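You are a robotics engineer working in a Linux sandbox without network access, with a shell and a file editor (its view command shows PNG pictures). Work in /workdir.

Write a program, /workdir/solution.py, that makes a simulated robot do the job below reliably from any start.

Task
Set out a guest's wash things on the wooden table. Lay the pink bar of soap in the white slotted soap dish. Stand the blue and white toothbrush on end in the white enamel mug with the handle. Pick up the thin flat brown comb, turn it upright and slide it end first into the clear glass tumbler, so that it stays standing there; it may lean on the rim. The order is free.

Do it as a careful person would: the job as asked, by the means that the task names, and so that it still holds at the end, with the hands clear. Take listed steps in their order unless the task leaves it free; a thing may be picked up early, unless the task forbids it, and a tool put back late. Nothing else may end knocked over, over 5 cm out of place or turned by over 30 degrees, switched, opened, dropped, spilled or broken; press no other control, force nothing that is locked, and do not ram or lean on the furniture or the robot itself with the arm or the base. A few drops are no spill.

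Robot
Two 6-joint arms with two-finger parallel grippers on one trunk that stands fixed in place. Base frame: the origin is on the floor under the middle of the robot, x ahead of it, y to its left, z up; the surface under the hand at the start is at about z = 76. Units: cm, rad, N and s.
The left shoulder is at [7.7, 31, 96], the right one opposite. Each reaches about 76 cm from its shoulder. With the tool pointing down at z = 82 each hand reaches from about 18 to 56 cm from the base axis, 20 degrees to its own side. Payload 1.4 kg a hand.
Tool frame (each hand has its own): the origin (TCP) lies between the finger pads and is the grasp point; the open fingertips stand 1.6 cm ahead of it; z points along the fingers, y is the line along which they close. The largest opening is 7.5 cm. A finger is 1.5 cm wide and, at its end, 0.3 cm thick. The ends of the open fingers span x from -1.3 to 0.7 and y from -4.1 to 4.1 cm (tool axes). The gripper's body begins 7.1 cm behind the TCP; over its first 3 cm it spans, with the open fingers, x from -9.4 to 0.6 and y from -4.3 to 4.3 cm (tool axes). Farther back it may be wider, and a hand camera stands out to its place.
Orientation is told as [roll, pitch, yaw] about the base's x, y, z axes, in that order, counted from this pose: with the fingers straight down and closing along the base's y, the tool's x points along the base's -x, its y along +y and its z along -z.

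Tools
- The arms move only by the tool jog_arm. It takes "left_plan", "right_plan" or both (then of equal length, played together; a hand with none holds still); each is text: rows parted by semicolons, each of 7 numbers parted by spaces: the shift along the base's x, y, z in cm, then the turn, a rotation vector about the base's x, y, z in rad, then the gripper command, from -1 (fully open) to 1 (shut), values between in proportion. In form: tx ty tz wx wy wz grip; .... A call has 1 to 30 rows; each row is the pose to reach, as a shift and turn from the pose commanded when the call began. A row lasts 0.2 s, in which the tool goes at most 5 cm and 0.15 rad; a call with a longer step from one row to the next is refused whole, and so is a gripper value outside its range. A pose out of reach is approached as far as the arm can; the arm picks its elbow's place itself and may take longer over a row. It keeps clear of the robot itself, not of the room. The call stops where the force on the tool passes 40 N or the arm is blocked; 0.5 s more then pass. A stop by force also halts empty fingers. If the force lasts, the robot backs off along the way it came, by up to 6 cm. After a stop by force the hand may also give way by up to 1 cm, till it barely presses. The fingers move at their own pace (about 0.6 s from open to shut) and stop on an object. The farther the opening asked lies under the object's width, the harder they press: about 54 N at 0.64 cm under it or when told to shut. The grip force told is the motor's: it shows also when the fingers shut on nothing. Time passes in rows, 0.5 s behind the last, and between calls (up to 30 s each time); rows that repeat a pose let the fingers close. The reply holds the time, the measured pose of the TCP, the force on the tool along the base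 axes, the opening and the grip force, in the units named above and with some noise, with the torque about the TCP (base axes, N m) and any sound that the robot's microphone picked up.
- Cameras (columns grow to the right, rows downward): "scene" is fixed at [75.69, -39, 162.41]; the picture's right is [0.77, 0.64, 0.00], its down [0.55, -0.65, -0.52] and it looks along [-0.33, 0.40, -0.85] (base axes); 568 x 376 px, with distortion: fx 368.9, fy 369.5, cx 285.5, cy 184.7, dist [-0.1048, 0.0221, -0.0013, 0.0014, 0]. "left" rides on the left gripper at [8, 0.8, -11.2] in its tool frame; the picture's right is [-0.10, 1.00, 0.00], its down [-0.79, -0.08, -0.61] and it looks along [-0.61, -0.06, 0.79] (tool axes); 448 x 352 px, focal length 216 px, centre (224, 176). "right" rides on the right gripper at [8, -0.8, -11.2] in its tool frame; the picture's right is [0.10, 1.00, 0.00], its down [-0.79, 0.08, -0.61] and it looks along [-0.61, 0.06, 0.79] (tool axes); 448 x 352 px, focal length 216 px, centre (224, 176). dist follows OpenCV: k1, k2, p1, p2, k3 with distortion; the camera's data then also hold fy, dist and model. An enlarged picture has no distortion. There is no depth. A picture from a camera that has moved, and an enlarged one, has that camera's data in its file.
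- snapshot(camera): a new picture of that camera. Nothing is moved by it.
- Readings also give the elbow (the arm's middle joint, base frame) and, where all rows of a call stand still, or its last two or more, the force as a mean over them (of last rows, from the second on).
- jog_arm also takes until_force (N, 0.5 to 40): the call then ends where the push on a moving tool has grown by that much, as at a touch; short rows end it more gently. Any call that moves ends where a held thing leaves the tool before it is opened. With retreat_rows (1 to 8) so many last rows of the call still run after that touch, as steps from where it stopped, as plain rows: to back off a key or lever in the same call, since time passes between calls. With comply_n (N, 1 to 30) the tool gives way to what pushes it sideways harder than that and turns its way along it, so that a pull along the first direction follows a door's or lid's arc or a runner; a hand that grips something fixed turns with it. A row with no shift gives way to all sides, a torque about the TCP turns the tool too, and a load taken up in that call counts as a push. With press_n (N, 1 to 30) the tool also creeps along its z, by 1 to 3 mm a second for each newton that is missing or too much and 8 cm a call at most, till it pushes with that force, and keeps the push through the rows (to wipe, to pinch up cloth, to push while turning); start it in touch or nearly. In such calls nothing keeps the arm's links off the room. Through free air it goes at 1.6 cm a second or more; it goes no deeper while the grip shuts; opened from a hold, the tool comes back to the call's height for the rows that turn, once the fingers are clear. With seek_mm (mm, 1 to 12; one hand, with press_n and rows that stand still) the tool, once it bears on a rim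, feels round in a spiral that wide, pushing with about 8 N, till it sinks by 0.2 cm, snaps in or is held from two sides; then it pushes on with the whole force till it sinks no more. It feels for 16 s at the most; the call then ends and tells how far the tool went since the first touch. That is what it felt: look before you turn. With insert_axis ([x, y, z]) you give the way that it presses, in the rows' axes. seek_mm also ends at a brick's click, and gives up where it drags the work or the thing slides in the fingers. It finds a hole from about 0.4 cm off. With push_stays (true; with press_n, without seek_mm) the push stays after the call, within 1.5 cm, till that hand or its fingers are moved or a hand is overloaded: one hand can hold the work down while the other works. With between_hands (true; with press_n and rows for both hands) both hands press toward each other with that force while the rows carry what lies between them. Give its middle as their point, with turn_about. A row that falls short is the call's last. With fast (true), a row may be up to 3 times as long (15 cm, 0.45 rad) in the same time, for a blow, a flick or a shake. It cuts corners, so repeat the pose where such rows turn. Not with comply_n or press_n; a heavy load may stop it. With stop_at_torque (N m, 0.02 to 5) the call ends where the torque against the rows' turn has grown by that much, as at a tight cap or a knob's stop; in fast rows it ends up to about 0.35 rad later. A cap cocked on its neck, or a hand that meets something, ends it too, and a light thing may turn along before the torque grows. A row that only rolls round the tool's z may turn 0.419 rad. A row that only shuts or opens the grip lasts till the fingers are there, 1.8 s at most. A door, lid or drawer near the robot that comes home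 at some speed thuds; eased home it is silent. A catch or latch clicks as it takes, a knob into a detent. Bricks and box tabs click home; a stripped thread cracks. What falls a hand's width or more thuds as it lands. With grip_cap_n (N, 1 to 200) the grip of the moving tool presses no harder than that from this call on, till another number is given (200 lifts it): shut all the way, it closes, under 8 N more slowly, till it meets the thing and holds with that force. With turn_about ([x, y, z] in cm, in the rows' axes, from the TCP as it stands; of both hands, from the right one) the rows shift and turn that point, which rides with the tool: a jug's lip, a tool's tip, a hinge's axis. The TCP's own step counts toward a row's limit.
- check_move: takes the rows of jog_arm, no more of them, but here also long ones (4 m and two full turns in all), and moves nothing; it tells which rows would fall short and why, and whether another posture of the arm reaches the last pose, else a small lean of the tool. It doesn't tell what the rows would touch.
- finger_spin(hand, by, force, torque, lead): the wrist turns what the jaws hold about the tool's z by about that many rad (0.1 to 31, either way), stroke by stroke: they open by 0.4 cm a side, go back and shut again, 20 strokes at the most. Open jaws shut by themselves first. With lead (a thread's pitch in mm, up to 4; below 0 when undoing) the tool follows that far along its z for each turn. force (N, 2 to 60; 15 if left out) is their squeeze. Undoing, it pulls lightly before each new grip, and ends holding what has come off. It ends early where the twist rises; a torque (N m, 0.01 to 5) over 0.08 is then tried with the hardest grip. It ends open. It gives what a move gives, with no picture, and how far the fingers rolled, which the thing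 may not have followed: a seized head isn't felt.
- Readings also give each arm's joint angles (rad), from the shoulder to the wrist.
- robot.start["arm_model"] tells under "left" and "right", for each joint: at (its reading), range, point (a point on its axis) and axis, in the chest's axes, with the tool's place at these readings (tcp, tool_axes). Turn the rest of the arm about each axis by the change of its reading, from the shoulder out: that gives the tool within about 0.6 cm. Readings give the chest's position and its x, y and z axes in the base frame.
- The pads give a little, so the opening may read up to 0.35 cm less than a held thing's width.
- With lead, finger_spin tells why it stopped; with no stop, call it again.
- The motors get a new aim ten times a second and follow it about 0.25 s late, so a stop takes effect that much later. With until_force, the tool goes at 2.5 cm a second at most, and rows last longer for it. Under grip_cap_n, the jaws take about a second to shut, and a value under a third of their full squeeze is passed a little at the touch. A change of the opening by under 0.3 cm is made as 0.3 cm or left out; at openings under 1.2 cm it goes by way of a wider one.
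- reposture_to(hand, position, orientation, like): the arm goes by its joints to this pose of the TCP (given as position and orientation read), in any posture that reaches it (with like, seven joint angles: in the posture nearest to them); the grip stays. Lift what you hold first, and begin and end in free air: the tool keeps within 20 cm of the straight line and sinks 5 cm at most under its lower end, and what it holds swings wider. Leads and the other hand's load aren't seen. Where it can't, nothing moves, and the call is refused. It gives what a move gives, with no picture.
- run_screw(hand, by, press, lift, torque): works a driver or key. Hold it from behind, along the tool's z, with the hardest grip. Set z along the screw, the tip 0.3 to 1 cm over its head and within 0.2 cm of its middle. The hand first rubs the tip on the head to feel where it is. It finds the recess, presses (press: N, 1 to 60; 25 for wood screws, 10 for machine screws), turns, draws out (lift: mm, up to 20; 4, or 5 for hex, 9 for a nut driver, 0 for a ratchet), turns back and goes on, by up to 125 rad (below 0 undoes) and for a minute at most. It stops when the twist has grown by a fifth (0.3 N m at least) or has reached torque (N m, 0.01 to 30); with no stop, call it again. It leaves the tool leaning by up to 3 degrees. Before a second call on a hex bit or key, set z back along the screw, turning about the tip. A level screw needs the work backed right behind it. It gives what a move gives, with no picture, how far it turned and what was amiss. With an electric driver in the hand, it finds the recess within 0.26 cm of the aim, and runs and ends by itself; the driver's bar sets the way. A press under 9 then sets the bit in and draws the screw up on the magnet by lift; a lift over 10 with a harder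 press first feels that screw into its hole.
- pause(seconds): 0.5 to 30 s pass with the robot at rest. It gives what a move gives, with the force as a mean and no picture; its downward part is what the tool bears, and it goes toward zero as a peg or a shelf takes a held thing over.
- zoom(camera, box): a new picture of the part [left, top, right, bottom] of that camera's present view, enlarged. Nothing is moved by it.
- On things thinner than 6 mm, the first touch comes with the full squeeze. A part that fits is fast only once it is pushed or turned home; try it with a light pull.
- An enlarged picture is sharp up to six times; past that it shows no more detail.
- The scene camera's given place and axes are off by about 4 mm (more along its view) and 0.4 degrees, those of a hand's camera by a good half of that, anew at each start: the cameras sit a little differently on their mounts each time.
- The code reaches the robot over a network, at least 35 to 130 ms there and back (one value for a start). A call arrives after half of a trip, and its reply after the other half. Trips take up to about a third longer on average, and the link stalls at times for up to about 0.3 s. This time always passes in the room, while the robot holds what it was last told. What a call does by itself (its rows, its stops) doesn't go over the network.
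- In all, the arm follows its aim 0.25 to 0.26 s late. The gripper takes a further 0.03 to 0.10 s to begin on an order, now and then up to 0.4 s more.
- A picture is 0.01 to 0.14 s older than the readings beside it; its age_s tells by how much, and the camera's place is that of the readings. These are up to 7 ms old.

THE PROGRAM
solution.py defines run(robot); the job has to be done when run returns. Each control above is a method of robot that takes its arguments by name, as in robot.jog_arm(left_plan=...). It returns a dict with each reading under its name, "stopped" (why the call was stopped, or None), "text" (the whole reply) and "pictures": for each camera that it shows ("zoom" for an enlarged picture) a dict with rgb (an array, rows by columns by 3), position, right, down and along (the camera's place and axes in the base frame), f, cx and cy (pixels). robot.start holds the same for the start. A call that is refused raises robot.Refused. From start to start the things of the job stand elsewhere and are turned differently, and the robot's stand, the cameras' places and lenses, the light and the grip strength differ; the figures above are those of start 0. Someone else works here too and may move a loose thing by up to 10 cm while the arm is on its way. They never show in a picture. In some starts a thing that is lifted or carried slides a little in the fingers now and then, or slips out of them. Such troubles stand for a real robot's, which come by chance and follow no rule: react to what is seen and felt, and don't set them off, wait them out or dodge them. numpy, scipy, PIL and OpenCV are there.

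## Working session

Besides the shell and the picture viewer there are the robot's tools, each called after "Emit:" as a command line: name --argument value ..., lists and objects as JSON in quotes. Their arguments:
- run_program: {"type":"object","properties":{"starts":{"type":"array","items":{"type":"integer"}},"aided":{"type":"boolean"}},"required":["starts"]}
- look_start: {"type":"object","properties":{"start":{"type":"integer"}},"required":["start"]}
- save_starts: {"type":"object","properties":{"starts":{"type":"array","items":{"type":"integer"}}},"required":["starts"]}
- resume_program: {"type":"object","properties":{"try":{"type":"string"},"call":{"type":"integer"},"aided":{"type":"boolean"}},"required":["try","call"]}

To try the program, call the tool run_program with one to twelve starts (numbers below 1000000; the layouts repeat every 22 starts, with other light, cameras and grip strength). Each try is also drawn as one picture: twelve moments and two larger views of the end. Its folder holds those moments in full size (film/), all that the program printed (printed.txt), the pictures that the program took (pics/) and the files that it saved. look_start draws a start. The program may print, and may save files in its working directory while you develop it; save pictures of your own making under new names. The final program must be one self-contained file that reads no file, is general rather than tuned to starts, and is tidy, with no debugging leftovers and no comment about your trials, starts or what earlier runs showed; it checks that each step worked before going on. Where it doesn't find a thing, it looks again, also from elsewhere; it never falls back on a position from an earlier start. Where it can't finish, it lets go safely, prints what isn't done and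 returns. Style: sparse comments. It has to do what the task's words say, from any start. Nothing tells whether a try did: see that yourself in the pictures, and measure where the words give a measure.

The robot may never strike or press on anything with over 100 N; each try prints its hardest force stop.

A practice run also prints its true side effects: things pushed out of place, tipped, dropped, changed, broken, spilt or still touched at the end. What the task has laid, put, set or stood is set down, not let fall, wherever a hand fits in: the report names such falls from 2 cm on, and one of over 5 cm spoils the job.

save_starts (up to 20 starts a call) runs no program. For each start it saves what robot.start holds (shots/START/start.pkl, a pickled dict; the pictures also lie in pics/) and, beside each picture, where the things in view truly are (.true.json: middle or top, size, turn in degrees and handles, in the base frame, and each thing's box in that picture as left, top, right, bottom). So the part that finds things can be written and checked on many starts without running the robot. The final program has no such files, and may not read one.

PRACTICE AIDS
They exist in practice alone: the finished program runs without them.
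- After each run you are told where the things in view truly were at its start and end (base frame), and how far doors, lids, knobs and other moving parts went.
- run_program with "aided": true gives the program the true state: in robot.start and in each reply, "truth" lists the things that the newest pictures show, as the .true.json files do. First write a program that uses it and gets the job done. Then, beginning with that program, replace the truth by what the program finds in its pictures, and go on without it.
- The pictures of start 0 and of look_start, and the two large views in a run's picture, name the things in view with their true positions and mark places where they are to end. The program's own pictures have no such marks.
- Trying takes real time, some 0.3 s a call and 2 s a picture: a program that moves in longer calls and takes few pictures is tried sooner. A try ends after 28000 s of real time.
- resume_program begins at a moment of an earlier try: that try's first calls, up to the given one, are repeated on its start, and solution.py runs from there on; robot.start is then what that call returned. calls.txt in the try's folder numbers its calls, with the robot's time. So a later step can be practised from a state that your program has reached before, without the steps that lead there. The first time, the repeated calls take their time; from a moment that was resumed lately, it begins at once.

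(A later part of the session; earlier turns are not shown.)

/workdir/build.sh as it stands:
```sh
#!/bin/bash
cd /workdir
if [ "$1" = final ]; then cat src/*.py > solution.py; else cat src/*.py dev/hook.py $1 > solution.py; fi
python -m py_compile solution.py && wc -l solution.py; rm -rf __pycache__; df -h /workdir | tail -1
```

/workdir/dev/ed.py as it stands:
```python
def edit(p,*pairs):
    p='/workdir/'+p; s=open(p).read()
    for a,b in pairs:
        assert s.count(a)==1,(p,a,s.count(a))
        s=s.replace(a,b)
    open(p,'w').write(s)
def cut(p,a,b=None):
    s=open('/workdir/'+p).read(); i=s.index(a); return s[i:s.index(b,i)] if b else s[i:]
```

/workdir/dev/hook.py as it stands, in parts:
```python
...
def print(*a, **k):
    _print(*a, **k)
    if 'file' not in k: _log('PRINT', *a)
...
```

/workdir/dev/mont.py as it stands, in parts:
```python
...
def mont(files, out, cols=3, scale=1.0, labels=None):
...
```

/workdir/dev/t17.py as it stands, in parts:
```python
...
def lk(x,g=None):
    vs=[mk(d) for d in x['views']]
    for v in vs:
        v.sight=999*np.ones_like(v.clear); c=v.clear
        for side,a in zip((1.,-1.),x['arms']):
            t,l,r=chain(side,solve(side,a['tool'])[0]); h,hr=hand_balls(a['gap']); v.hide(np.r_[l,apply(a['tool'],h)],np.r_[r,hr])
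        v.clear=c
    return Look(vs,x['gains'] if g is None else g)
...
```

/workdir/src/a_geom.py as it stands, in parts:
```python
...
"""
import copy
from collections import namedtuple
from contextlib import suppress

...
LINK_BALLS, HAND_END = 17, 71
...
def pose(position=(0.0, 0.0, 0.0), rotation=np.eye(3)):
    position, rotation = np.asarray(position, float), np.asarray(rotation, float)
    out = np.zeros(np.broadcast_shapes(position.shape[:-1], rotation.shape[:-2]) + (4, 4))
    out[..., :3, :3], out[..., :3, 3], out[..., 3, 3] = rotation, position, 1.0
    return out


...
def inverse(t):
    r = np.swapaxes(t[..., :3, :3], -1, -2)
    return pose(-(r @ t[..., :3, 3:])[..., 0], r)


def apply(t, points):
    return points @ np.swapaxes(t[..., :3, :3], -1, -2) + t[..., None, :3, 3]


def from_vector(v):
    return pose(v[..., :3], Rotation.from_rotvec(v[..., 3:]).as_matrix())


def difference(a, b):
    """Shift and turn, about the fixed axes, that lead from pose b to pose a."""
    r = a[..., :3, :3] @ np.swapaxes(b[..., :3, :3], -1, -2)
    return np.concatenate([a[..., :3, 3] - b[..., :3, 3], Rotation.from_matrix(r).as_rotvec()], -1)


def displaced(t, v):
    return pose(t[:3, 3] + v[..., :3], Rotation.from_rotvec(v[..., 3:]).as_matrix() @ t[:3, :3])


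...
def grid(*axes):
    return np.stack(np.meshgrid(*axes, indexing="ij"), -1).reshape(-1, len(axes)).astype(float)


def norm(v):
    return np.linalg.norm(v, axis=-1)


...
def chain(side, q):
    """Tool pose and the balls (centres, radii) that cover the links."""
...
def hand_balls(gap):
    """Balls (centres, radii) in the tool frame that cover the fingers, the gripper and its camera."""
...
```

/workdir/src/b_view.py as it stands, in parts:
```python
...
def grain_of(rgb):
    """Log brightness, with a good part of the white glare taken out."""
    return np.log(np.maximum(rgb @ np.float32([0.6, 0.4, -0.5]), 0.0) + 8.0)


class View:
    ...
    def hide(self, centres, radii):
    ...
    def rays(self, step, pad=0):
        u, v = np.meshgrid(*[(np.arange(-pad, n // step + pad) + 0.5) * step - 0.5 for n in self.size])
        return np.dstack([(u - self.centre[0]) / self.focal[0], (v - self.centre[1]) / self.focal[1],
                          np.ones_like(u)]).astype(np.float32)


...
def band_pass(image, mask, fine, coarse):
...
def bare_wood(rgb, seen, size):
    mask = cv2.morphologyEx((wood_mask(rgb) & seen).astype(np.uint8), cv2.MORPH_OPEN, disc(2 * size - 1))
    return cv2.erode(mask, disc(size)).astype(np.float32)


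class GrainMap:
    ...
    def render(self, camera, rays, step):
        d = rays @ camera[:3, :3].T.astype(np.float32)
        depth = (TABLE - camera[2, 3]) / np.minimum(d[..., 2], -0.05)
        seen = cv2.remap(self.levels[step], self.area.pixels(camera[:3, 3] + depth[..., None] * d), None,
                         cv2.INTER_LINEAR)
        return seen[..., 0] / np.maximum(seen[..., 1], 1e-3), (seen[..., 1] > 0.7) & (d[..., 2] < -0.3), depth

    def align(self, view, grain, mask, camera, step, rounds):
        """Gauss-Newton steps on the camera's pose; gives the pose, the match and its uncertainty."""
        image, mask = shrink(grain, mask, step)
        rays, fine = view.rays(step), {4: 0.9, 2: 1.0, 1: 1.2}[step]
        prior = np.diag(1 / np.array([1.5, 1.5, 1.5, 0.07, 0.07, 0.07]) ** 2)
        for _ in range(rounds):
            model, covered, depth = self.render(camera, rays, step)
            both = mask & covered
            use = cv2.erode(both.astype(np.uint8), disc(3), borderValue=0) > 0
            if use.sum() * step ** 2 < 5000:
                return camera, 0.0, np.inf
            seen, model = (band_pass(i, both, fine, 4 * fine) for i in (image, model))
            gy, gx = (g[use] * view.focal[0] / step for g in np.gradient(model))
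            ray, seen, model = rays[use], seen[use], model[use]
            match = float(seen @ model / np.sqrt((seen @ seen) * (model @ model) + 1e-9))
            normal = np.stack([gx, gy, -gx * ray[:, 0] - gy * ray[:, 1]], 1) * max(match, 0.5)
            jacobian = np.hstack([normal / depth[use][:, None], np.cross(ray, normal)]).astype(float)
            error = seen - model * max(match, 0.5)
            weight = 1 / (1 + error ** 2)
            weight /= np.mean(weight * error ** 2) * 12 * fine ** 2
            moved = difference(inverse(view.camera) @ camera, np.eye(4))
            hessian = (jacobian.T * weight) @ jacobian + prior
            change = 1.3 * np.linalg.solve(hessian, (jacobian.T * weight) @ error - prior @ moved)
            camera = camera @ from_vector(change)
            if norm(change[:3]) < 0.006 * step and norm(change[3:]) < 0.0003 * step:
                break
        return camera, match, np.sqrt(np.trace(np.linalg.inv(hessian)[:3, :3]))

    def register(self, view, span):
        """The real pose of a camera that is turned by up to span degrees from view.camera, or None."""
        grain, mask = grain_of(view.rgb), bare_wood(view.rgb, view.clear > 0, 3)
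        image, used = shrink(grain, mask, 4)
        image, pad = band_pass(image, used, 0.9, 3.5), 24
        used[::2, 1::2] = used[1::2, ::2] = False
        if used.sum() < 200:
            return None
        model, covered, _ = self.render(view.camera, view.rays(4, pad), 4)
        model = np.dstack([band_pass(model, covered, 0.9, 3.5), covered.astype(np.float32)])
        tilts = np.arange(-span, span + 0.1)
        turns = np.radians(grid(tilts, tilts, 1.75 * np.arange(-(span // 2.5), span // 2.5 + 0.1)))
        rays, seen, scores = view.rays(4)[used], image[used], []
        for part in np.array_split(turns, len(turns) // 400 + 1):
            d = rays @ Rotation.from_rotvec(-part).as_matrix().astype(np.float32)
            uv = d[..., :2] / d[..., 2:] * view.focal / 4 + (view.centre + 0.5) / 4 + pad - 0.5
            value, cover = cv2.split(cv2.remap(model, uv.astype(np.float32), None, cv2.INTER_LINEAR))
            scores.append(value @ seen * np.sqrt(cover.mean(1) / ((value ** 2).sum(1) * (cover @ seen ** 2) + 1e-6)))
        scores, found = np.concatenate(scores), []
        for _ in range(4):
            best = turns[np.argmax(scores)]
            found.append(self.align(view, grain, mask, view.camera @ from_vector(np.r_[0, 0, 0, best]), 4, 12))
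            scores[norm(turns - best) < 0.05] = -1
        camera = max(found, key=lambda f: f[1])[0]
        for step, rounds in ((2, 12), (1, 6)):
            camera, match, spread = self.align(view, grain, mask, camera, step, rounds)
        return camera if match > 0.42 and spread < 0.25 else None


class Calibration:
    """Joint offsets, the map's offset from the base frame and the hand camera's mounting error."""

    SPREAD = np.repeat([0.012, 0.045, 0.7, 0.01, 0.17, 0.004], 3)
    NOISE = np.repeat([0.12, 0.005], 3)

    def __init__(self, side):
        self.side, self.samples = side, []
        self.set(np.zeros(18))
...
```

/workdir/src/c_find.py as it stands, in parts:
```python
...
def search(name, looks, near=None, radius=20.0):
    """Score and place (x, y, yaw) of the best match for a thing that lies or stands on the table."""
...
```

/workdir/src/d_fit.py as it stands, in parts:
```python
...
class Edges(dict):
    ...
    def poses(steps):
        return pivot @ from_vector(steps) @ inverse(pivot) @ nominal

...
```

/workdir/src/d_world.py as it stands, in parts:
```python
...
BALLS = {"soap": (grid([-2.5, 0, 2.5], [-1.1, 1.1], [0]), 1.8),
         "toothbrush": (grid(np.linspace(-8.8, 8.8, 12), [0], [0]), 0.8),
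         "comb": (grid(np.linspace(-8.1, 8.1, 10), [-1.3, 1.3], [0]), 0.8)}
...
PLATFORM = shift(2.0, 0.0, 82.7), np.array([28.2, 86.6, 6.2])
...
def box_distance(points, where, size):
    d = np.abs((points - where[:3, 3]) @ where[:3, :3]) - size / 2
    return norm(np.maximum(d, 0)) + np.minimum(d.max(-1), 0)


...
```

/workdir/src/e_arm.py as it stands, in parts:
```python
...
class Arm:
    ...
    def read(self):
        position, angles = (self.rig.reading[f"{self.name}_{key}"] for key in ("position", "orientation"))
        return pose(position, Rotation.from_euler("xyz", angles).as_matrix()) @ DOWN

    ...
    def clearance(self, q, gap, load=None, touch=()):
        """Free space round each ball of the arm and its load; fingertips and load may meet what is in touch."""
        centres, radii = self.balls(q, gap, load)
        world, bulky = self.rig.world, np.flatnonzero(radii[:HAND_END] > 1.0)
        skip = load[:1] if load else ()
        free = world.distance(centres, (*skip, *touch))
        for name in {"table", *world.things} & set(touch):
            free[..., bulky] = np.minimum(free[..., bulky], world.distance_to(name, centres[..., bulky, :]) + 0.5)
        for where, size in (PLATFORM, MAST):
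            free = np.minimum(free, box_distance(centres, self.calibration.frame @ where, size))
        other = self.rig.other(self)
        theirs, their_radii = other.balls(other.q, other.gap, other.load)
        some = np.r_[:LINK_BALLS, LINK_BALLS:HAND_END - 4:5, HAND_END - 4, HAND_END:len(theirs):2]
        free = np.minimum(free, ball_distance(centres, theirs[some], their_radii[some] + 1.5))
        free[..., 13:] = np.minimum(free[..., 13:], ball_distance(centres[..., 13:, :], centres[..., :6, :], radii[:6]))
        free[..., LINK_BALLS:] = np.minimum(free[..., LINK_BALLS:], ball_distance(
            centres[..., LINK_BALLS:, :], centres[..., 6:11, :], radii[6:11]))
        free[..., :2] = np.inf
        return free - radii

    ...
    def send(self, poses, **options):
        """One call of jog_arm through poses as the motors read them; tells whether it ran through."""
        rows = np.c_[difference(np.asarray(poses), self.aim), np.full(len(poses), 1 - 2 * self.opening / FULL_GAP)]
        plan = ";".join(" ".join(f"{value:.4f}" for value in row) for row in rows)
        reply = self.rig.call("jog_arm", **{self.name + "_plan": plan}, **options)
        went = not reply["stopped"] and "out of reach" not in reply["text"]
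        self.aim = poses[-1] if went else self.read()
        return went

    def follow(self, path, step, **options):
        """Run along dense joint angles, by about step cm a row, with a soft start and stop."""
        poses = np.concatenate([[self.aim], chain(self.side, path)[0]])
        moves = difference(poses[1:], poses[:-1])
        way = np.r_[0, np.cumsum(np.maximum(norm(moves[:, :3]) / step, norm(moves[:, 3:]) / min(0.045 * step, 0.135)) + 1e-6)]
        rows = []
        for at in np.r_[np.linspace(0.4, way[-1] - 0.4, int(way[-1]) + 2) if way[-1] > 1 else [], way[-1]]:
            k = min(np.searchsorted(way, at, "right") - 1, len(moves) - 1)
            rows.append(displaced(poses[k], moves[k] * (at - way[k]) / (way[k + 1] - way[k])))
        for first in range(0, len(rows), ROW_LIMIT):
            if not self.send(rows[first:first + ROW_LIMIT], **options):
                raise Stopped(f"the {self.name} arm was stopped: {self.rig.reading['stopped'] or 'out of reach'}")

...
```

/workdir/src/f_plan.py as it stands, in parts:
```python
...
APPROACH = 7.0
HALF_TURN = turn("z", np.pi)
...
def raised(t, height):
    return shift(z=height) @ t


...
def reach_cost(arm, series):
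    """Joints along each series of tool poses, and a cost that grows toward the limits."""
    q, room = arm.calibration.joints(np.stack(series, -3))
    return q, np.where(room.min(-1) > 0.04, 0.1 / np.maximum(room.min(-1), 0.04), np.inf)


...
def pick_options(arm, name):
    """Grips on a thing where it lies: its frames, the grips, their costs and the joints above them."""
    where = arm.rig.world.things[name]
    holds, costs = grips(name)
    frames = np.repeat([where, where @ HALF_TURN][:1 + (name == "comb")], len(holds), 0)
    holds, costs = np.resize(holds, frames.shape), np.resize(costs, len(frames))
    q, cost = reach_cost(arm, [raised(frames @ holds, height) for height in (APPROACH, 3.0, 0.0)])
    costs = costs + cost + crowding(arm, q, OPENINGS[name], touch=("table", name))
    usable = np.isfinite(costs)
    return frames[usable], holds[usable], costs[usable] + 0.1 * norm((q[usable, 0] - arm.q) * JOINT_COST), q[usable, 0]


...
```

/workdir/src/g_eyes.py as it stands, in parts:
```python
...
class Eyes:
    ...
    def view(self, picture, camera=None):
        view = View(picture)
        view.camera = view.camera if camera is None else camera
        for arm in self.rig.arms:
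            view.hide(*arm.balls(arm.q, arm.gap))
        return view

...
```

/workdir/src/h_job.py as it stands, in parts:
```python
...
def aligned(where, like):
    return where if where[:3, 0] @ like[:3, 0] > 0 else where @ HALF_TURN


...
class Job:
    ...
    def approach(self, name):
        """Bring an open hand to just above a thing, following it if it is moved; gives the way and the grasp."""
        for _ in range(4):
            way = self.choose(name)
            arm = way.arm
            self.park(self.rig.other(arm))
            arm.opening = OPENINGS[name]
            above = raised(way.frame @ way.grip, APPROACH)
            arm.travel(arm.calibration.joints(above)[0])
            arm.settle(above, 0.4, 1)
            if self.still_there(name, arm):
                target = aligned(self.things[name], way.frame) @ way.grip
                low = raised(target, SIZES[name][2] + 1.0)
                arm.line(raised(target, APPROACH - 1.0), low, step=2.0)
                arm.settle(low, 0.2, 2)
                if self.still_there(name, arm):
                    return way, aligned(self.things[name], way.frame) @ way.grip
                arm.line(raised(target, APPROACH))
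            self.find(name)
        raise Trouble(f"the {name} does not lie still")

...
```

```bash
cd /workdir && cat > /tmp/e2.py <<'EOF'
exec(open('/workdir/dev/ed.py').read())
edit('src/e_arm.py',
('        other = self.rig.other(self)\n        theirs','''        as_read = box_distance(apply(chain(self.side, q)[0], hand_balls(gap)[0]), *PLATFORM) - 0.3
        free[..., LINK_BALLS:HAND_END] = np.minimum(free[..., LINK_BALLS:HAND_END], as_read)
        other = self.rig.other(self)
        theirs'''),
(cut('src/e_arm.py','        went = not reply','    def follow'),'''        short = re.search(rf"out of reach[^:]*: row [\\d, ]*\\b{len(poses)}\\b", reply["text"])
        self.aim = self.read() if short or reply["stopped"] else poses[-1]
        return not reply["stopped"] and norm(difference(self.aim, poses[-1]) * np.repeat([1, 10], 3)) < 1.2

'''))
edit('src/a_geom.py',('import copy\n','import copy\nimport re\n'))
edit('src/f_plan.py',
(cut('src/f_plan.py','    frames = np.repeat([where','    q, cost = reach_cost(arm, [raised(frames'),'''    frames = [where, where @ HALF_TURN][:1 + (name == "comb")]
    if name != "soap" and apply(where, BALLS[name][0])[:, 0].min() < 24:
        frames += [pose(0.9 * where[:3, 1] * np.sign(where[0, 1])) @ frame for frame in frames]  # the fingers draw it over
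    frames = np.repeat(frames, len(holds), 0)
    holds = np.resize(holds, frames.shape)
    costs = np.resize(costs, len(frames)) + norm(frames[:, :3, 3] - where[:3, 3])
'''))
H='src/h_job.py'
edit(H,
('            above = raised(way.frame @ way.grip, APPROACH)\n','            grip = inverse(aligned(self.things[name], way.frame)) @ way.frame @ way.grip\n            above = raised(way.frame @ way.grip, APPROACH)\n'),
('target = aligned(self.things[name], way.frame) @ way.grip','target = aligned(self.things[name], way.frame) @ grip'),
('return way, aligned(self.things[name], way.frame) @ way.grip','return way, aligned(self.things[name], way.frame) @ grip'))
EOF
python /tmp/e2.py; cat dev/t15.py | head -12; cat > dev/t24.py <<'EOF'
import sys; a=sys.argv; sys.argv=['x']; exec(open('/workdir/dev/t17.py').read()); sys.argv=a
def bare(v,things,arms=()):
    v=copy.copy(v)
    if "comb" in things: v.hide(apply(things["comb"], BALLS["comb"][0]), np.full(len(BALLS["comb"][0]), 1.3))
    if "tumbler" in things: v.hide(apply(things["tumbler"], grid([0], [0], [-3, 0, 3])), np.full(3, 4.4))
    return v
def gm(S):
    k=next(i for i,x in enumerate(S) if len(x['things'])==6)
    return GrainMap([bare(v,S[k]['things']) for v in lk(S[0]).views])
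if sys.argv[0].endswith('t24.py'):
  S=pickle.load(open('runs/013_start16/shots.pkl','rb')); G=gm(S); ims=[]
  for i,d in ((82,[-0.27,-0.29,-0.8,0.6,-2.26,-0.25]),(91,[-0.29,-0.29,-0.79,0.68,-2.28,0.23]),(100,[0]*6),(80,[0]*6)):
    x=S[i]; v=bare(lk(x).views[0],x['things']); c0=v.camera.copy(); pred=displaced(c0,-np.array(d)/[1,1,1,57,57,57]); v.camera=pred
    grain, mask = grain_of(v.rgb), bare_wood(v.rgb, v.clear > 0, 3)
    for c in (c0,pred):
        o=''
        for step,r in ((4,12),(2,12),(1,6)):
            c,m,s=G.align(v,grain,mask,c,step,r); o+=' | %.2f %.2f %s'%(m,s,difference(c,pred)*[1,1,1,57,57,57])
        print(i,o)
    model,cov,_=G.render(c,v.rays(1),1); both=(mask>0)&cov
    for im in (grain,model): ims.append(cv2.cvtColor(np.clip(128+50*band_pass(im,both,1.2,4.8),0,255).astype(np.uint8),cv2.COLOR_GRAY2BGR))
  mont(ims,'/workdir/dev/m.png',4,0.8,['']*len(ims))
EOF
python dev/t24.py
```

```text
exec(open('/workdir/dev/load.py').read())
def mk(d):
    v=View.__new__(View); v.rgb=d['rgb'].astype(np.float32); v.clear=d['clear'].astype(np.float32); v.camera=d['camera']; v.focal=d['focal']; v.centre=d['centre']; v.radial=(0,0); v.size=np.array(v.rgb.shape[1::-1]); return v
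if __name__=='__main__':
  ims=[];lab=[]
  for run in ['009_start0','010_start2','010_start5','010_start11','010_start15']:
    S=pickle.load(open('runs/'+run+'/shots.pkl','rb'))
    k=[i for i,x in enumerate(S) if x['kind'] in SIDES and any(a['load'] and a['load'][0]=='comb' for a in x['arms'])]
    for i in [k[-1],k[-1]+5]:
        ims.append(cv2.resize(S[i]['views'][0]['rgb'][...,::-1],(380,298),interpolation=cv2.INTER_AREA)); lab.append(run[9:]+':%d'%i)
    x=S[-1]
    for n in ['tumbler','mug']:
82  | 0.65 0.33 [-0.56 -0.56 -0.96  1.56 -3.22  0.49] | 0.67 0.08 [-0.27 -0.27 -0.82  0.57 -2.29 -0.29] | 0.64 0.03 [-0.27 -0.29 -0.8   0.59 -2.25 -0.27]
82  | 0.65 0.33 [-0.48 -0.5  -0.79  1.32 -2.68  0.4 ] | 0.67 0.08 [-0.26 -0.25 -0.8   0.52 -2.24 -0.34] | 0.64 0.03 [-0.26 -0.28 -0.8   0.57 -2.24 -0.29]
91  | 0.66 0.29 [-0.78 -0.98 -0.88  1.99 -3.45  1.5 ] | 0.70 0.07 [-0.43 -0.39 -0.88  1.03 -2.82  0.38] | 0.67 0.03 [-0.3  -0.29 -0.79  0.69 -2.29  0.23]
91  | 0.65 0.30 [-0.64 -0.94 -0.61  1.62 -2.5   1.58] | 0.70 0.07 [-0.38 -0.26 -0.84  0.76 -2.6   0.1 ] | 0.68 0.03 [-0.29 -0.28 -0.79  0.67 -2.29  0.2 ]
100  | 0.61 0.39 [ 0.32  0.25  0.11 -0.6   1.09 -0.19] | 0.69 0.09 [ 0.07  0.04 -0.01 -0.1   0.12 -0.06] | 0.75 0.03 [ 0.01  0.    0.   -0.03  0.05  0.  ]
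100  | 0.61 0.39 [ 0.32  0.25  0.11 -0.6   1.09 -0.19] | 0.69 0.09 [ 0.07  0.04 -0.01 -0.1   0.12 -0.06] | 0.75 0.03 [ 0.01  0.    0.   -0.03  0.05  0.  ]
80  | 0.75 0.38 [ 0.05 -0.14 -0.06  0.12  0.04  0.49] | 0.84 0.08 [-0.01 -0.08 -0.03  0.05 -0.03  0.17] | 0.86 0.03 [-0.   -0.   -0.    0.   -0.01  0.  ]
80  | 0.75 0.38 [ 0.05 -0.14 -0.06  0.12  0.04  0.49] | 0.84 0.08 [-0.01 -0.08 -0.03  0.05 -0.03  0.17] | 0.86 0.03 [-0.   -0.   -0.    0.   -0.01  0.  ]
```

View /workdir/dev/m.png

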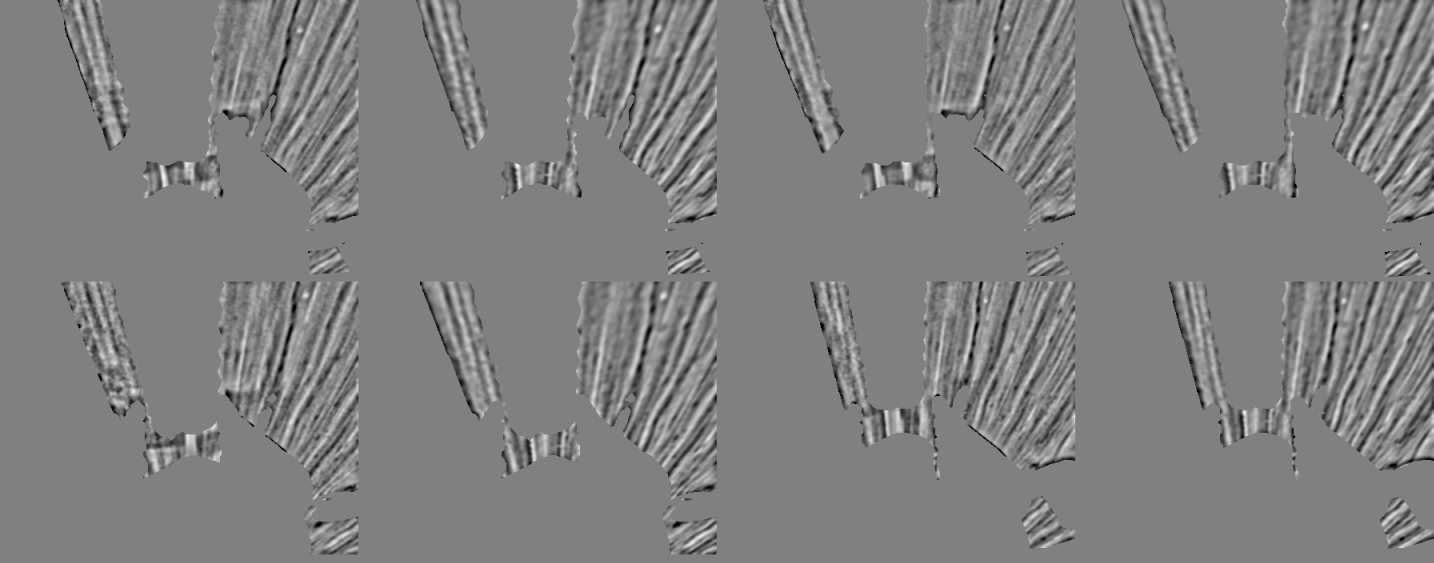

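```bash
cd /workdir && cat > /tmp/e3.py <<'EOF'
exec(open('/workdir/dev/ed.py').read())
B='src/b_view.py'
edit(B,
('def align(self, view, grain, mask, camera, step, rounds):','def align(self, view, grain, mask, camera, step, rounds, doubt):'),
('prior = np.diag(1 / np.array([1.5, 1.5, 1.5, 0.07, 0.07, 0.07]) ** 2)','prior = np.diag(1 / (doubt * np.repeat([1.5, 0.07], 3)) ** 2)'),
(cut(B,'        scores, found = np.concatenate(scores), []','class Calibration'),'''        scores, found = np.concatenate(scores), []
        for _ in range(4):
            best = turns[np.argmax(scores)]
            found.append(self.align(view, grain, mask, view.camera @ from_vector(np.r_[0, 0, 0, best]), 4, 12, 1.0))
            scores[norm(turns - best) < 0.05] = -1
        starts = [(max(found, key=lambda f: f[1])[0], 1.0), (self.align(view, grain, mask, view.camera, 4, 8, 0.1)[0], 0.2)]
        found = [self.align(view, grain, mask, self.align(view, grain, mask, camera, 2, 12, doubt)[0], 1, 6, 1.0)
                 for camera, doubt in starts]
        camera, match, spread = max(found, key=lambda f: f[1])
        return camera if match > 0.42 and spread < 0.25 else None


'''))
EOF
python /tmp/e3.py; cat > dev/t25.py <<'EOF'
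import sys,re; a=sys.argv; sys.argv=['x']; exec(open('/workdir/dev/t24.py').read()); sys.argv=a
for run in sys.argv[1:]:
    S=pickle.load(open(run+'/shots.pkl','rb')); G=gm(S); n=0
    for m in re.finditer(r'register (\[.*\]|FAIL).*\nhand \[(\d+)\]',open(run+'/log.txt').read()):
        i=int(m[2]); x=S[i]
        if i<9: continue
        d=np.zeros(6) if m[1]=='FAIL' else np.array(m[1][1:-1].split(),float)
        v=bare(lk(x).views[0],x['things']); c0=v.camera.copy(); v.camera=displaced(c0,-d/[1,1,1,57,57,57])
        for a in x['arms']:
            if a['load']:
                p=apply(a['tool']@a['load'][1],BALLS[a['load'][0]][0]); v.hide(p,np.full(len(p),BALLS[a['load'][0]][1]+.6))
        t=time.time(); c=G.register(v,5); n+=1
        e=None if c is None else difference(c,v.camera)*[1,1,1,57,57,57]
        if c is None or norm(e-d)>0.4 or norm(d[3:])>1.5: print(run[5:],i,m[1],'->',e,'%.1fs'%(time.time()-t))
    print(run,n)
EOF
for r in runs/013_start{16,4,10} runs/010_start{3,11,15}; do python dev/t25.py $r > /tmp/o_$(basename $r).txt 2>&1 & done; wait; cat /tmp/o_01*.txt | cut -c1-150
```

```text
(no output)
```

```bash
cd /workdir && ls -la /tmp/o_01*; nproc; time python dev/t25.py runs/013_start16 | cut -c1-150
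```

```text
-rw-r--r-- 1 agent agent 0 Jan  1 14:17 /tmp/o_010_start11.txt
-rw-r--r-- 1 agent agent 0 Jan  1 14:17 /tmp/o_010_start15.txt
-rw-r--r-- 1 agent agent 0 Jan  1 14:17 /tmp/o_010_start3.txt
-rw-r--r-- 1 agent agent 0 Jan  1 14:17 /tmp/o_013_start10.txt
-rw-r--r-- 1 agent agent 0 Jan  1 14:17 /tmp/o_013_start16.txt
-rw-r--r-- 1 agent agent 0 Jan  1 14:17 /tmp/o_013_start4.txt
2
real	0m0.471s
user	0m0.621s
sys	0m0.049s
```

```bash
cd /workdir && sed -i '1s/.*/import sys,re; ARGV=sys.argv; sys.argv=["x"]; exec(open("\/workdir\/dev\/t24.py").read()); sys.argv=ARGV/' dev/t25.py && (python dev/t25.py runs/013_start16 runs/010_start3 > /tmp/o1.txt 2>&1 & python dev/t25.py runs/013_start{4,10} runs/010_start{11,15} > /tmp/o2.txt 2>&1; wait); cat /tmp/o1.txt /tmp/o2.txt | sed -E 's/ +/ /g' | cut -c1-150
```

```text
013_start16 32 FAIL -> None 0.0s
013_start16 36 FAIL -> None 0.0s
013_start16 82 [-0.27 -0.29 -0.8 0.6 -2.26 -0.25] -> [-0.01 -0.01 0. -0.16 0.1 -0.12] 0.6s
013_start16 91 [-0.29 -0.29 -0.79 0.68 -2.28 0.23] -> [ 0.05 0.09 -0.01 -0.26 0.24 0.14] 0.7s
runs/013_start16 114
010_start3 13 FAIL -> [-0.18 0.55 0.07 -0.78 -0.01 0.28] 0.7s
010_start3 42 FAIL -> None 0.0s
010_start3 47 FAIL -> None 0.3s
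010_start3 55 FAIL -> None 0.0s
010_start3 60 FAIL -> None 0.0s
runs/010_start3 21
013_start4 26 FAIL -> None 0.0s
013_start4 30 FAIL -> None 0.0s
runs/013_start4 100
013_start10 23 FAIL -> None 0.0s
013_start10 27 FAIL -> None 0.0s
runs/013_start10 44
010_start11 44 FAIL -> None 0.5s
010_start11 57 FAIL -> None 0.0s
010_start11 62 FAIL -> None 0.0s
runs/010_start11 22
010_start15 13 [ 0.53 2.15 -0.26 -1.8 0.34 -2.32] -> [ 0.38 1.34 -0.07 -1.21 0.5 -1.58] 0.6s
010_start15 15 [ 0.97 0.79 -0.9 0.18 1.55 0.51] -> [ 1.93 1.55 -1.82 0.31 3.05 1. ] 0.6s
010_start15 20 [ 0.94 0.53 -0.93 0.22 1.55 0.4 ] -> [ 0.94 0.51 -0.93 0.23 1.55 0.39] 0.6s
010_start15 28 FAIL -> None 0.0s
010_start15 33 FAIL -> None 0.0s
010_start15 39 [-0.34 0.33 -0.03 -0.53 -0.77 -0.11] -> [-0.02 -0.01 -0.07 0.37 -0.03 -0.19] 0.6s
010_start15 41 FAIL -> None 0.0s
010_start15 46 FAIL -> None 0.0s
runs/010_start15 15
```

```bash
cd /workdir && python dev/t11.py 2>&1 | cut -c1-230 && ./build.sh
```

```text
Traceback (most recent call last):
  File "/workdir/dev/t11.py", line 15, in <module>
    g=fake(s); o='%2d'%s; g.world.top=g.world.area.points(0)[...,0]>22
  File "/workdir/dev/t11.py", line 9, in fake
    g.world.update(); return g
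    ~~~~~~~~~~~~~~^^
TypeError: World.update() missing 1 required positional argument: 'margin'
1719 solution.py
/dev/vda        252G  3.0G   79G   4% /
```

Emit:
run_program --starts '[1,4,10,16,7,13]' --aided true

```text
start 1: the program ran to its end; ended at 204 s after 119 calls; force stops 0; side effects: none; picture: runs/015_start1/film.png
truly, at the start (base frame, cm): bar of soap middle [33.2, 22.0, 77.5], turned -90.0 degrees; soap dish top [56.4, 9.8, 77.0], turned 5.0 degrees; toothbrush middle [23.0, -34.3, 76.8], turned -90.0 degrees; mug top [54.5, -7.4, 76.4], turned 34.0 degrees; comb middle [32.4, 11.3, 76.2], turned 12.0 degrees; tumbler top [32.2, -15.5, 77.2], turned -116.0 degrees; tumbler middle [32.2, -15.5, 80.6], turned -116.0 degrees; soap dish middle [56.4, 9.8, 77.2], turned 5.0 degrees; enamel mug middle [55.7, -6.6, 80.0], turned 34.0 degrees; wipes pack flap middle [42.7, -50.3, 79.7], turned to -0.0 degrees (shut 0.0, open 176.0); wipes pack middle [42.7, -50.4, 77.8], turned -170.0 degrees; wet wipe middle [42.8, -50.8, 78.3], its own corners [[50.8, -44.2, 78.3], [33.0, -47.2, 78.3], [33.7, -50.9, 78.4], [51.4, -47.9, 78.4]], 66% lying open; sponge middle [55.0, 42.0, 77.6]
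truly, at the end (base frame, cm): bar of soap middle [56.2, 10.1, 78.4], turned 6.0 degrees; soap dish top [56.4, 9.9, 77.0], turned 5.0 degrees; toothbrush middle [56.6, -5.1, 85.9], turned 43.0 degrees; comb middle [32.0, -17.9, 84.6], turned -94.0 degrees; wipes pack flap middle [42.7, -50.3, 79.7], turned to -0.0 degrees (shut 0.0, open 176.0); wet wipe middle [42.8, -50.8, 78.3], its own corners [[50.8, -44.2, 78.3], [33.0, -47.2, 78.3], [33.7, -50.9, 78.4], [51.4, -47.9, 78.4]], 66% lying open; wipes pack middle [42.7, -50.4, 77.8], turned -170.0 degrees
truly, parts that move: wipes pack flap turns from 0 (shut) to 176 (open) degrees: -0 at the start, -0 to -0 on the way, -0 at the end; shampoo bottle lid turns from 0 (shut) to 150 (open) degrees: -0 at the start, -0 to -0 on the way, -0 at the end
The soap is in the dish.
The toothbrush is in the mug.
The comb is in the tumbler.

start 4: the program ran to its end; ended at 292 s after 173 calls; force stops 0; side effects: none; picture: runs/015_start4/film.png
truly, at the start (base frame, cm): bar of soap middle [53.1, 16.6, 77.5], turned -142.0 degrees; soap dish top [58.8, -0.3, 77.0], turned -137.0 degrees; toothbrush middle [31.5, -29.4, 76.8], turned -51.0 degrees; comb middle [35.8, 9.2, 76.2], turned 0.0 degrees; tumbler middle [43.2, -13.5, 80.6], turned 94.0 degrees; sponge middle [50.0, 42.0, 77.6]; nail brush middle [48.0, 54.0, 77.7], turned -15.0 degrees; wipes pack flap middle [37.7, -50.3, 79.7], turned to -0.0 degrees (shut 0.0, open 176.0); wipes pack middle [37.7, -50.4, 77.8], turned -170.0 degrees; wet wipe middle [37.8, -50.8, 78.3], its own corners [[45.8, -44.2, 78.3], [28.0, -47.2, 78.3], [28.7, -50.9, 78.4], [46.4, -47.9, 78.4]], 66% lying open; enamel mug middle [67.8, -20.4,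 80.0], turned 35.0 degrees; soap dish middle [58.8, -0.3, 77.2], turned -137.0 degrees; waste tub middle [63.0, 60.0, 81.3], turned -90.0 degrees
truly, at the end (base frame, cm): bar of soap middle [58.7, -0.4, 78.4], turned -140.0 degrees; soap dish top [58.7, -0.2, 77.0], turned -138.0 degrees; toothbrush middle [69.0, -19.3, 85.9], turned 37.0 degrees; comb middle [45.4, -14.6, 84.6], turned -26.0 degrees; wipes pack flap middle [37.7, -50.3, 79.7], turned to -0.0 degrees (shut 0.0, open 176.0); wet wipe middle [37.8, -50.8, 78.3], its own corners [[45.8, -44.2, 78.3], [28.0, -47.2, 78.3], [28.7, -50.9, 78.4], [46.4, -47.9, 78.4]], 66% lying open; wipes pack middle [37.7, -50.4, 77.8], turned -170.0 degrees
truly, parts that move: wipes pack flap turns from 0 (shut) to 176 (open) degrees: -0 at the start, -0 to -0 on the way, -0 at the end; shampoo bottle lid turns from 0 (shut) to 150 (open) degrees: -0 at the start, -0 to -0 on the way, -0 at the end
Trouble: the left arm was stopped: stopped in row 8 (left hand): the held thing left the tool; the commanded pose is now the measured one.
Trouble: the left arm was stopped: stopped in row 8 (left hand): the held thing left the tool; the commanded pose is now the measured one.
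The soap is in the dish.
The toothbrush is in the mug.
The comb is in the tumbler.

start 10: the program ran to its end; ended at 441 s after 231 calls; force stops 0; side effects: none; picture: runs/015_start10/film.png
truly, at the start (base frame, cm): bar of soap middle [60.1, 24.5, 77.5], turned 117.0 degrees; soap dish top [58.6, 0.8, 77.0], turned 127.0 degrees; toothbrush middle [23.9, -25.1, 76.8], turned -13.0 degrees; mug top [57.8, -28.3, 76.4], turned 174.0 degrees; comb middle [31.8, 3.3, 76.2], turned -85.0 degrees; tumbler top [44.3, 4.4, 77.2], turned -18.0 degrees; nail brush middle [48.0, 49.0, 77.7], turned -15.0 degrees; enamel mug middle [56.3, -28.2, 80.0], turned 174.0 degrees; sponge middle [50.0, 37.0, 77.6]; tumbler middle [44.3, 4.4, 80.6], turned -18.0 degrees; soap dish middle [58.6, 0.8, 77.2], turned 127.0 degrees; wipes pack flap middle [37.7, -55.3, 79.7], turned to -0.0 degrees (shut 0.0, open 176.0); wipes pack middle [37.7, -55.4, 77.8], turned -170.0 degrees; wet wipe middle [37.8, -55.8, 78.3], its own corners [[45.8, -49.2, 78.3], [28.0, -52.2, 78.3], [28.7, -55.9, 78.4], [46.4, -52.9, 78.4]], 66% lying open; waste tub middle [63.0, 55.0, 81.3], turned -90.0 degrees
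truly, at the end (base frame, cm): bar of soap middle [58.8, 0.6, 78.4], turned 125.0 degrees; soap dish top [58.6, 0.8, 77.0], turned 127.0 degrees; toothbrush middle [60.9, -28.8, 85.9], turned -14.0 degrees; mug top [57.8, -28.3, 76.4], turned 174.0 degrees; comb middle [47.3, 4.1, 85.8], turned -5.0 degrees; wipes pack flap middle [37.7, -55.3, 79.7], turned to -0.0 degrees (shut 0.0, open 176.0); wet wipe middle [37.8, -55.8, 78.3], its own corners [[45.8, -49.2, 78.3], [28.0, -52.2, 78.3], [28.7, -55.9, 78.4], [46.4, -52.9, 78.4]], 66% lying open; wipes pack middle [37.7, -55.4, 77.8], turned -170.0 degrees; nail brush middle [48.0, 49.0, 77.7], turned -15.0 degrees
truly, parts that move: wipes pack flap turns from 0 (shut) to 176 (open) degrees: -0 at the start, -0 to -0 on the way, -0 at the end; shampoo bottle lid turns from 0 (shut) to 150 (open) degrees: -0 at the start, -0 to -0 on the way, -0 at the end; soap pump slides from 0 (shut) to 13 (open) mm: -0 at the start, -0 to -0 on the way, -0 at the end; body wash bottle lid turns from 0 (shut) to 150 (open) degrees: -0 at the start, -0 to -0 on the way, -0 at the end; spray bottle trigger turns from 0 (shut) to 20 (open) degrees: -0 at the start, -0 to -0 on the way, -0 at the end
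Trouble: the comb was not found.
The soap is in the dish.
The toothbrush is in the mug.
Not done: the comb was not seen in the tumbler.

start 16: the program ran to its end; ended at 284 s after 169 calls; force stops 0; side effects: none; picture: runs/015_start16/film.png
truly, at the start (base frame, cm): bar of soap middle [31.4, 17.0, 77.5], turned -90.0 degrees; soap dish top [53.6, 1.7, 77.0], turned -41.0 degrees; toothbrush middle [22.7, -28.0, 76.8], turned -126.0 degrees; comb middle [22.2, 7.7, 76.2], turned 94.0 degrees; tumbler top [23.2, -12.1, 77.2], turned -72.0 degrees; tumbler middle [23.2, -12.1, 80.6], turned -72.0 degrees; enamel mug middle [51.0, -17.6, 80.0], turned 160.0 degrees; soap dish middle [53.6, 1.7, 77.2], turned -41.0 degrees; wipes pack flap middle [37.7, -55.3, 79.7], turned to -0.0 degrees (shut 0.0, open 176.0); wipes pack middle [37.7, -55.4, 77.8], turned -170.0 degrees; wet wipe middle [37.8, -55.8, 78.3], its own corners [[45.8, -49.2, 78.3], [28.0, -52.2, 78.3], [28.7, -55.9, 78.4], [46.4, -52.9, 78.4]], 66% lying open; sponge middle [50.0, 37.0, 77.6]
truly, at the end (base frame, cm): bar of soap middle [53.5, 1.8, 78.4], turned -39.0 degrees; soap dish top [53.6, 1.7, 77.0], turned -41.0 degrees; toothbrush middle [54.6, -16.6, 83.8], turned 46.0 degrees; comb middle [22.8, -15.0, 85.9], turned 83.0 degrees; wipes pack flap middle [37.7, -55.3, 79.7], turned to -0.0 degrees (shut 0.0, open 176.0); wet wipe middle [37.8, -55.8, 78.3], its own corners [[45.8, -49.2, 78.3], [28.0, -52.2, 78.3], [28.7, -55.9, 78.4], [46.4, -52.9, 78.4]], 66% lying open; wipes pack middle [37.7, -55.4, 77.8], turned -170.0 degrees
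truly, parts that move: wipes pack flap turns from 0 (shut) to 176 (open) degrees: -0 at the start, -0 to -0 on the way, -0 at the end; shampoo bottle lid turns from 0 (shut) to 150 (open) degrees: -0 at the start, -0 to -0 on the way, -0 at the end
Trouble: the left arm was stopped: stopped in row 6 (left hand): the held thing left the tool; the commanded pose is now the measured one.
The soap is in the dish.
The toothbrush is in the mug.
The comb is in the tumbler.

start 7: the program ran to its end; ended at 212 s after 127 calls; force stops 0; side effects: none; picture: runs/015_start7/film.png
truly, at the start (base frame, cm): bar of soap middle [41.6, 27.0, 77.5], turned -90.0 degrees; soap dish top [56.8, 9.1, 77.0], turned -4.0 degrees; toothbrush middle [42.9, -20.2, 76.8], turned 6.0 degrees; mug top [60.2, -13.8, 76.4], turned 77.0 degrees; comb middle [32.0, 14.6, 76.2], turned 92.0 degrees; tumbler middle [37.6, 0.3, 80.6], turned -92.0 degrees; soap dish middle [56.8, 9.1, 77.2], turned -4.0 degrees; enamel mug middle [60.5, -12.3, 80.0], turned 77.0 degrees
truly, at the end (base frame, cm): bar of soap middle [56.5, 9.0, 78.4], turned 175.0 degrees; soap dish top [56.8, 9.1, 77.0], turned -4.0 degrees; toothbrush middle [62.8, -13.8, 83.7], turned 0.0 degrees; mug top [60.2, -13.8, 76.4], turned 77.0 degrees; comb middle [38.5, -2.5, 85.8], turned -74.0 degrees
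truly, parts that move: wipes pack flap turns from 0 (shut) to 176 (open) degrees: -0 at the start, -0 to -0 on the way, -0 at the end; shampoo bottle lid turns from 0 (shut) to 150 (open) degrees: -0 at the start, -0 to -0 on the way, -0 at the end
The soap is in the dish.
The toothbrush is in the mug.
The comb is in the tumbler.

start 13: the program ran to its end; ended at 196 s after 120 calls; force stops 0; side effects: none; picture: runs/015_start13/film.png
truly, at the start (base frame, cm): bar of soap middle [43.4, 16.7, 77.5], turned 163.0 degrees; soap dish top [58.0, 17.9, 77.0], turned 76.0 degrees; toothbrush middle [31.1, -13.4, 76.8], turned -15.0 degrees; mug top [61.7, -11.1, 76.4], turned -35.0 degrees; comb middle [27.2, 19.4, 76.2], turned 157.0 degrees; tumbler middle [35.2, 1.4, 80.6], turned 71.0 degrees; nail brush middle [48.0, 59.0, 77.7], turned -15.0 degrees; sponge middle [50.0, 47.0, 77.6]; enamel mug middle [62.9, -12.0, 80.0], turned -35.0 degrees; wipes pack flap middle [37.7, -45.3, 79.7], turned to -0.0 degrees (shut 0.0, open 176.0); wipes pack middle [37.7, -45.3, 77.8], turned -170.0 degrees; wet wipe middle [37.8, -45.8, 78.3], its own corners [[45.8, -39.2, 78.3], [28.0, -42.2, 78.3], [28.7, -45.9, 78.4], [46.4, -42.9, 78.4]], 66% lying open; soap dish middle [58.0, 17.9, 77.2], turned 76.0 degrees
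truly, at the end (base frame, cm): bar of soap middle [58.0, 18.2, 78.4], turned 78.0 degrees; soap dish top [58.0, 17.9, 77.0], turned 76.0 degrees; toothbrush middle [64.5, -9.8, 85.9], turned 17.0 degrees; mug top [61.7, -11.1, 76.4], turned -36.0 degrees; comb middle [35.9, -1.2, 85.9], turned 101.0 degrees; wipes pack flap middle [37.7, -45.3, 79.7], turned to -0.0 degrees (shut 0.0, open 176.0); wet wipe middle [37.8, -45.8, 78.3], its own corners [[45.8, -39.2, 78.3], [28.0, -42.2, 78.3], [28.7, -45.9, 78.4], [46.4, -42.9, 78.4]], 66% lying open; wipes pack middle [37.7, -45.3, 77.8], turned -170.0 degrees
truly, parts that move: wipes pack flap turns from 0 (shut) to 176 (open) degrees: -0 at the start, -0 to -0 on the way, -0 at the end; shampoo bottle lid turns from 0 (shut) to 150 (open) degrees: -0 at the start, -0 to -0 on the way, -0 at the end
The soap is in the dish.
The toothbrush is in the mug.
The comb is in the tumbler.
```

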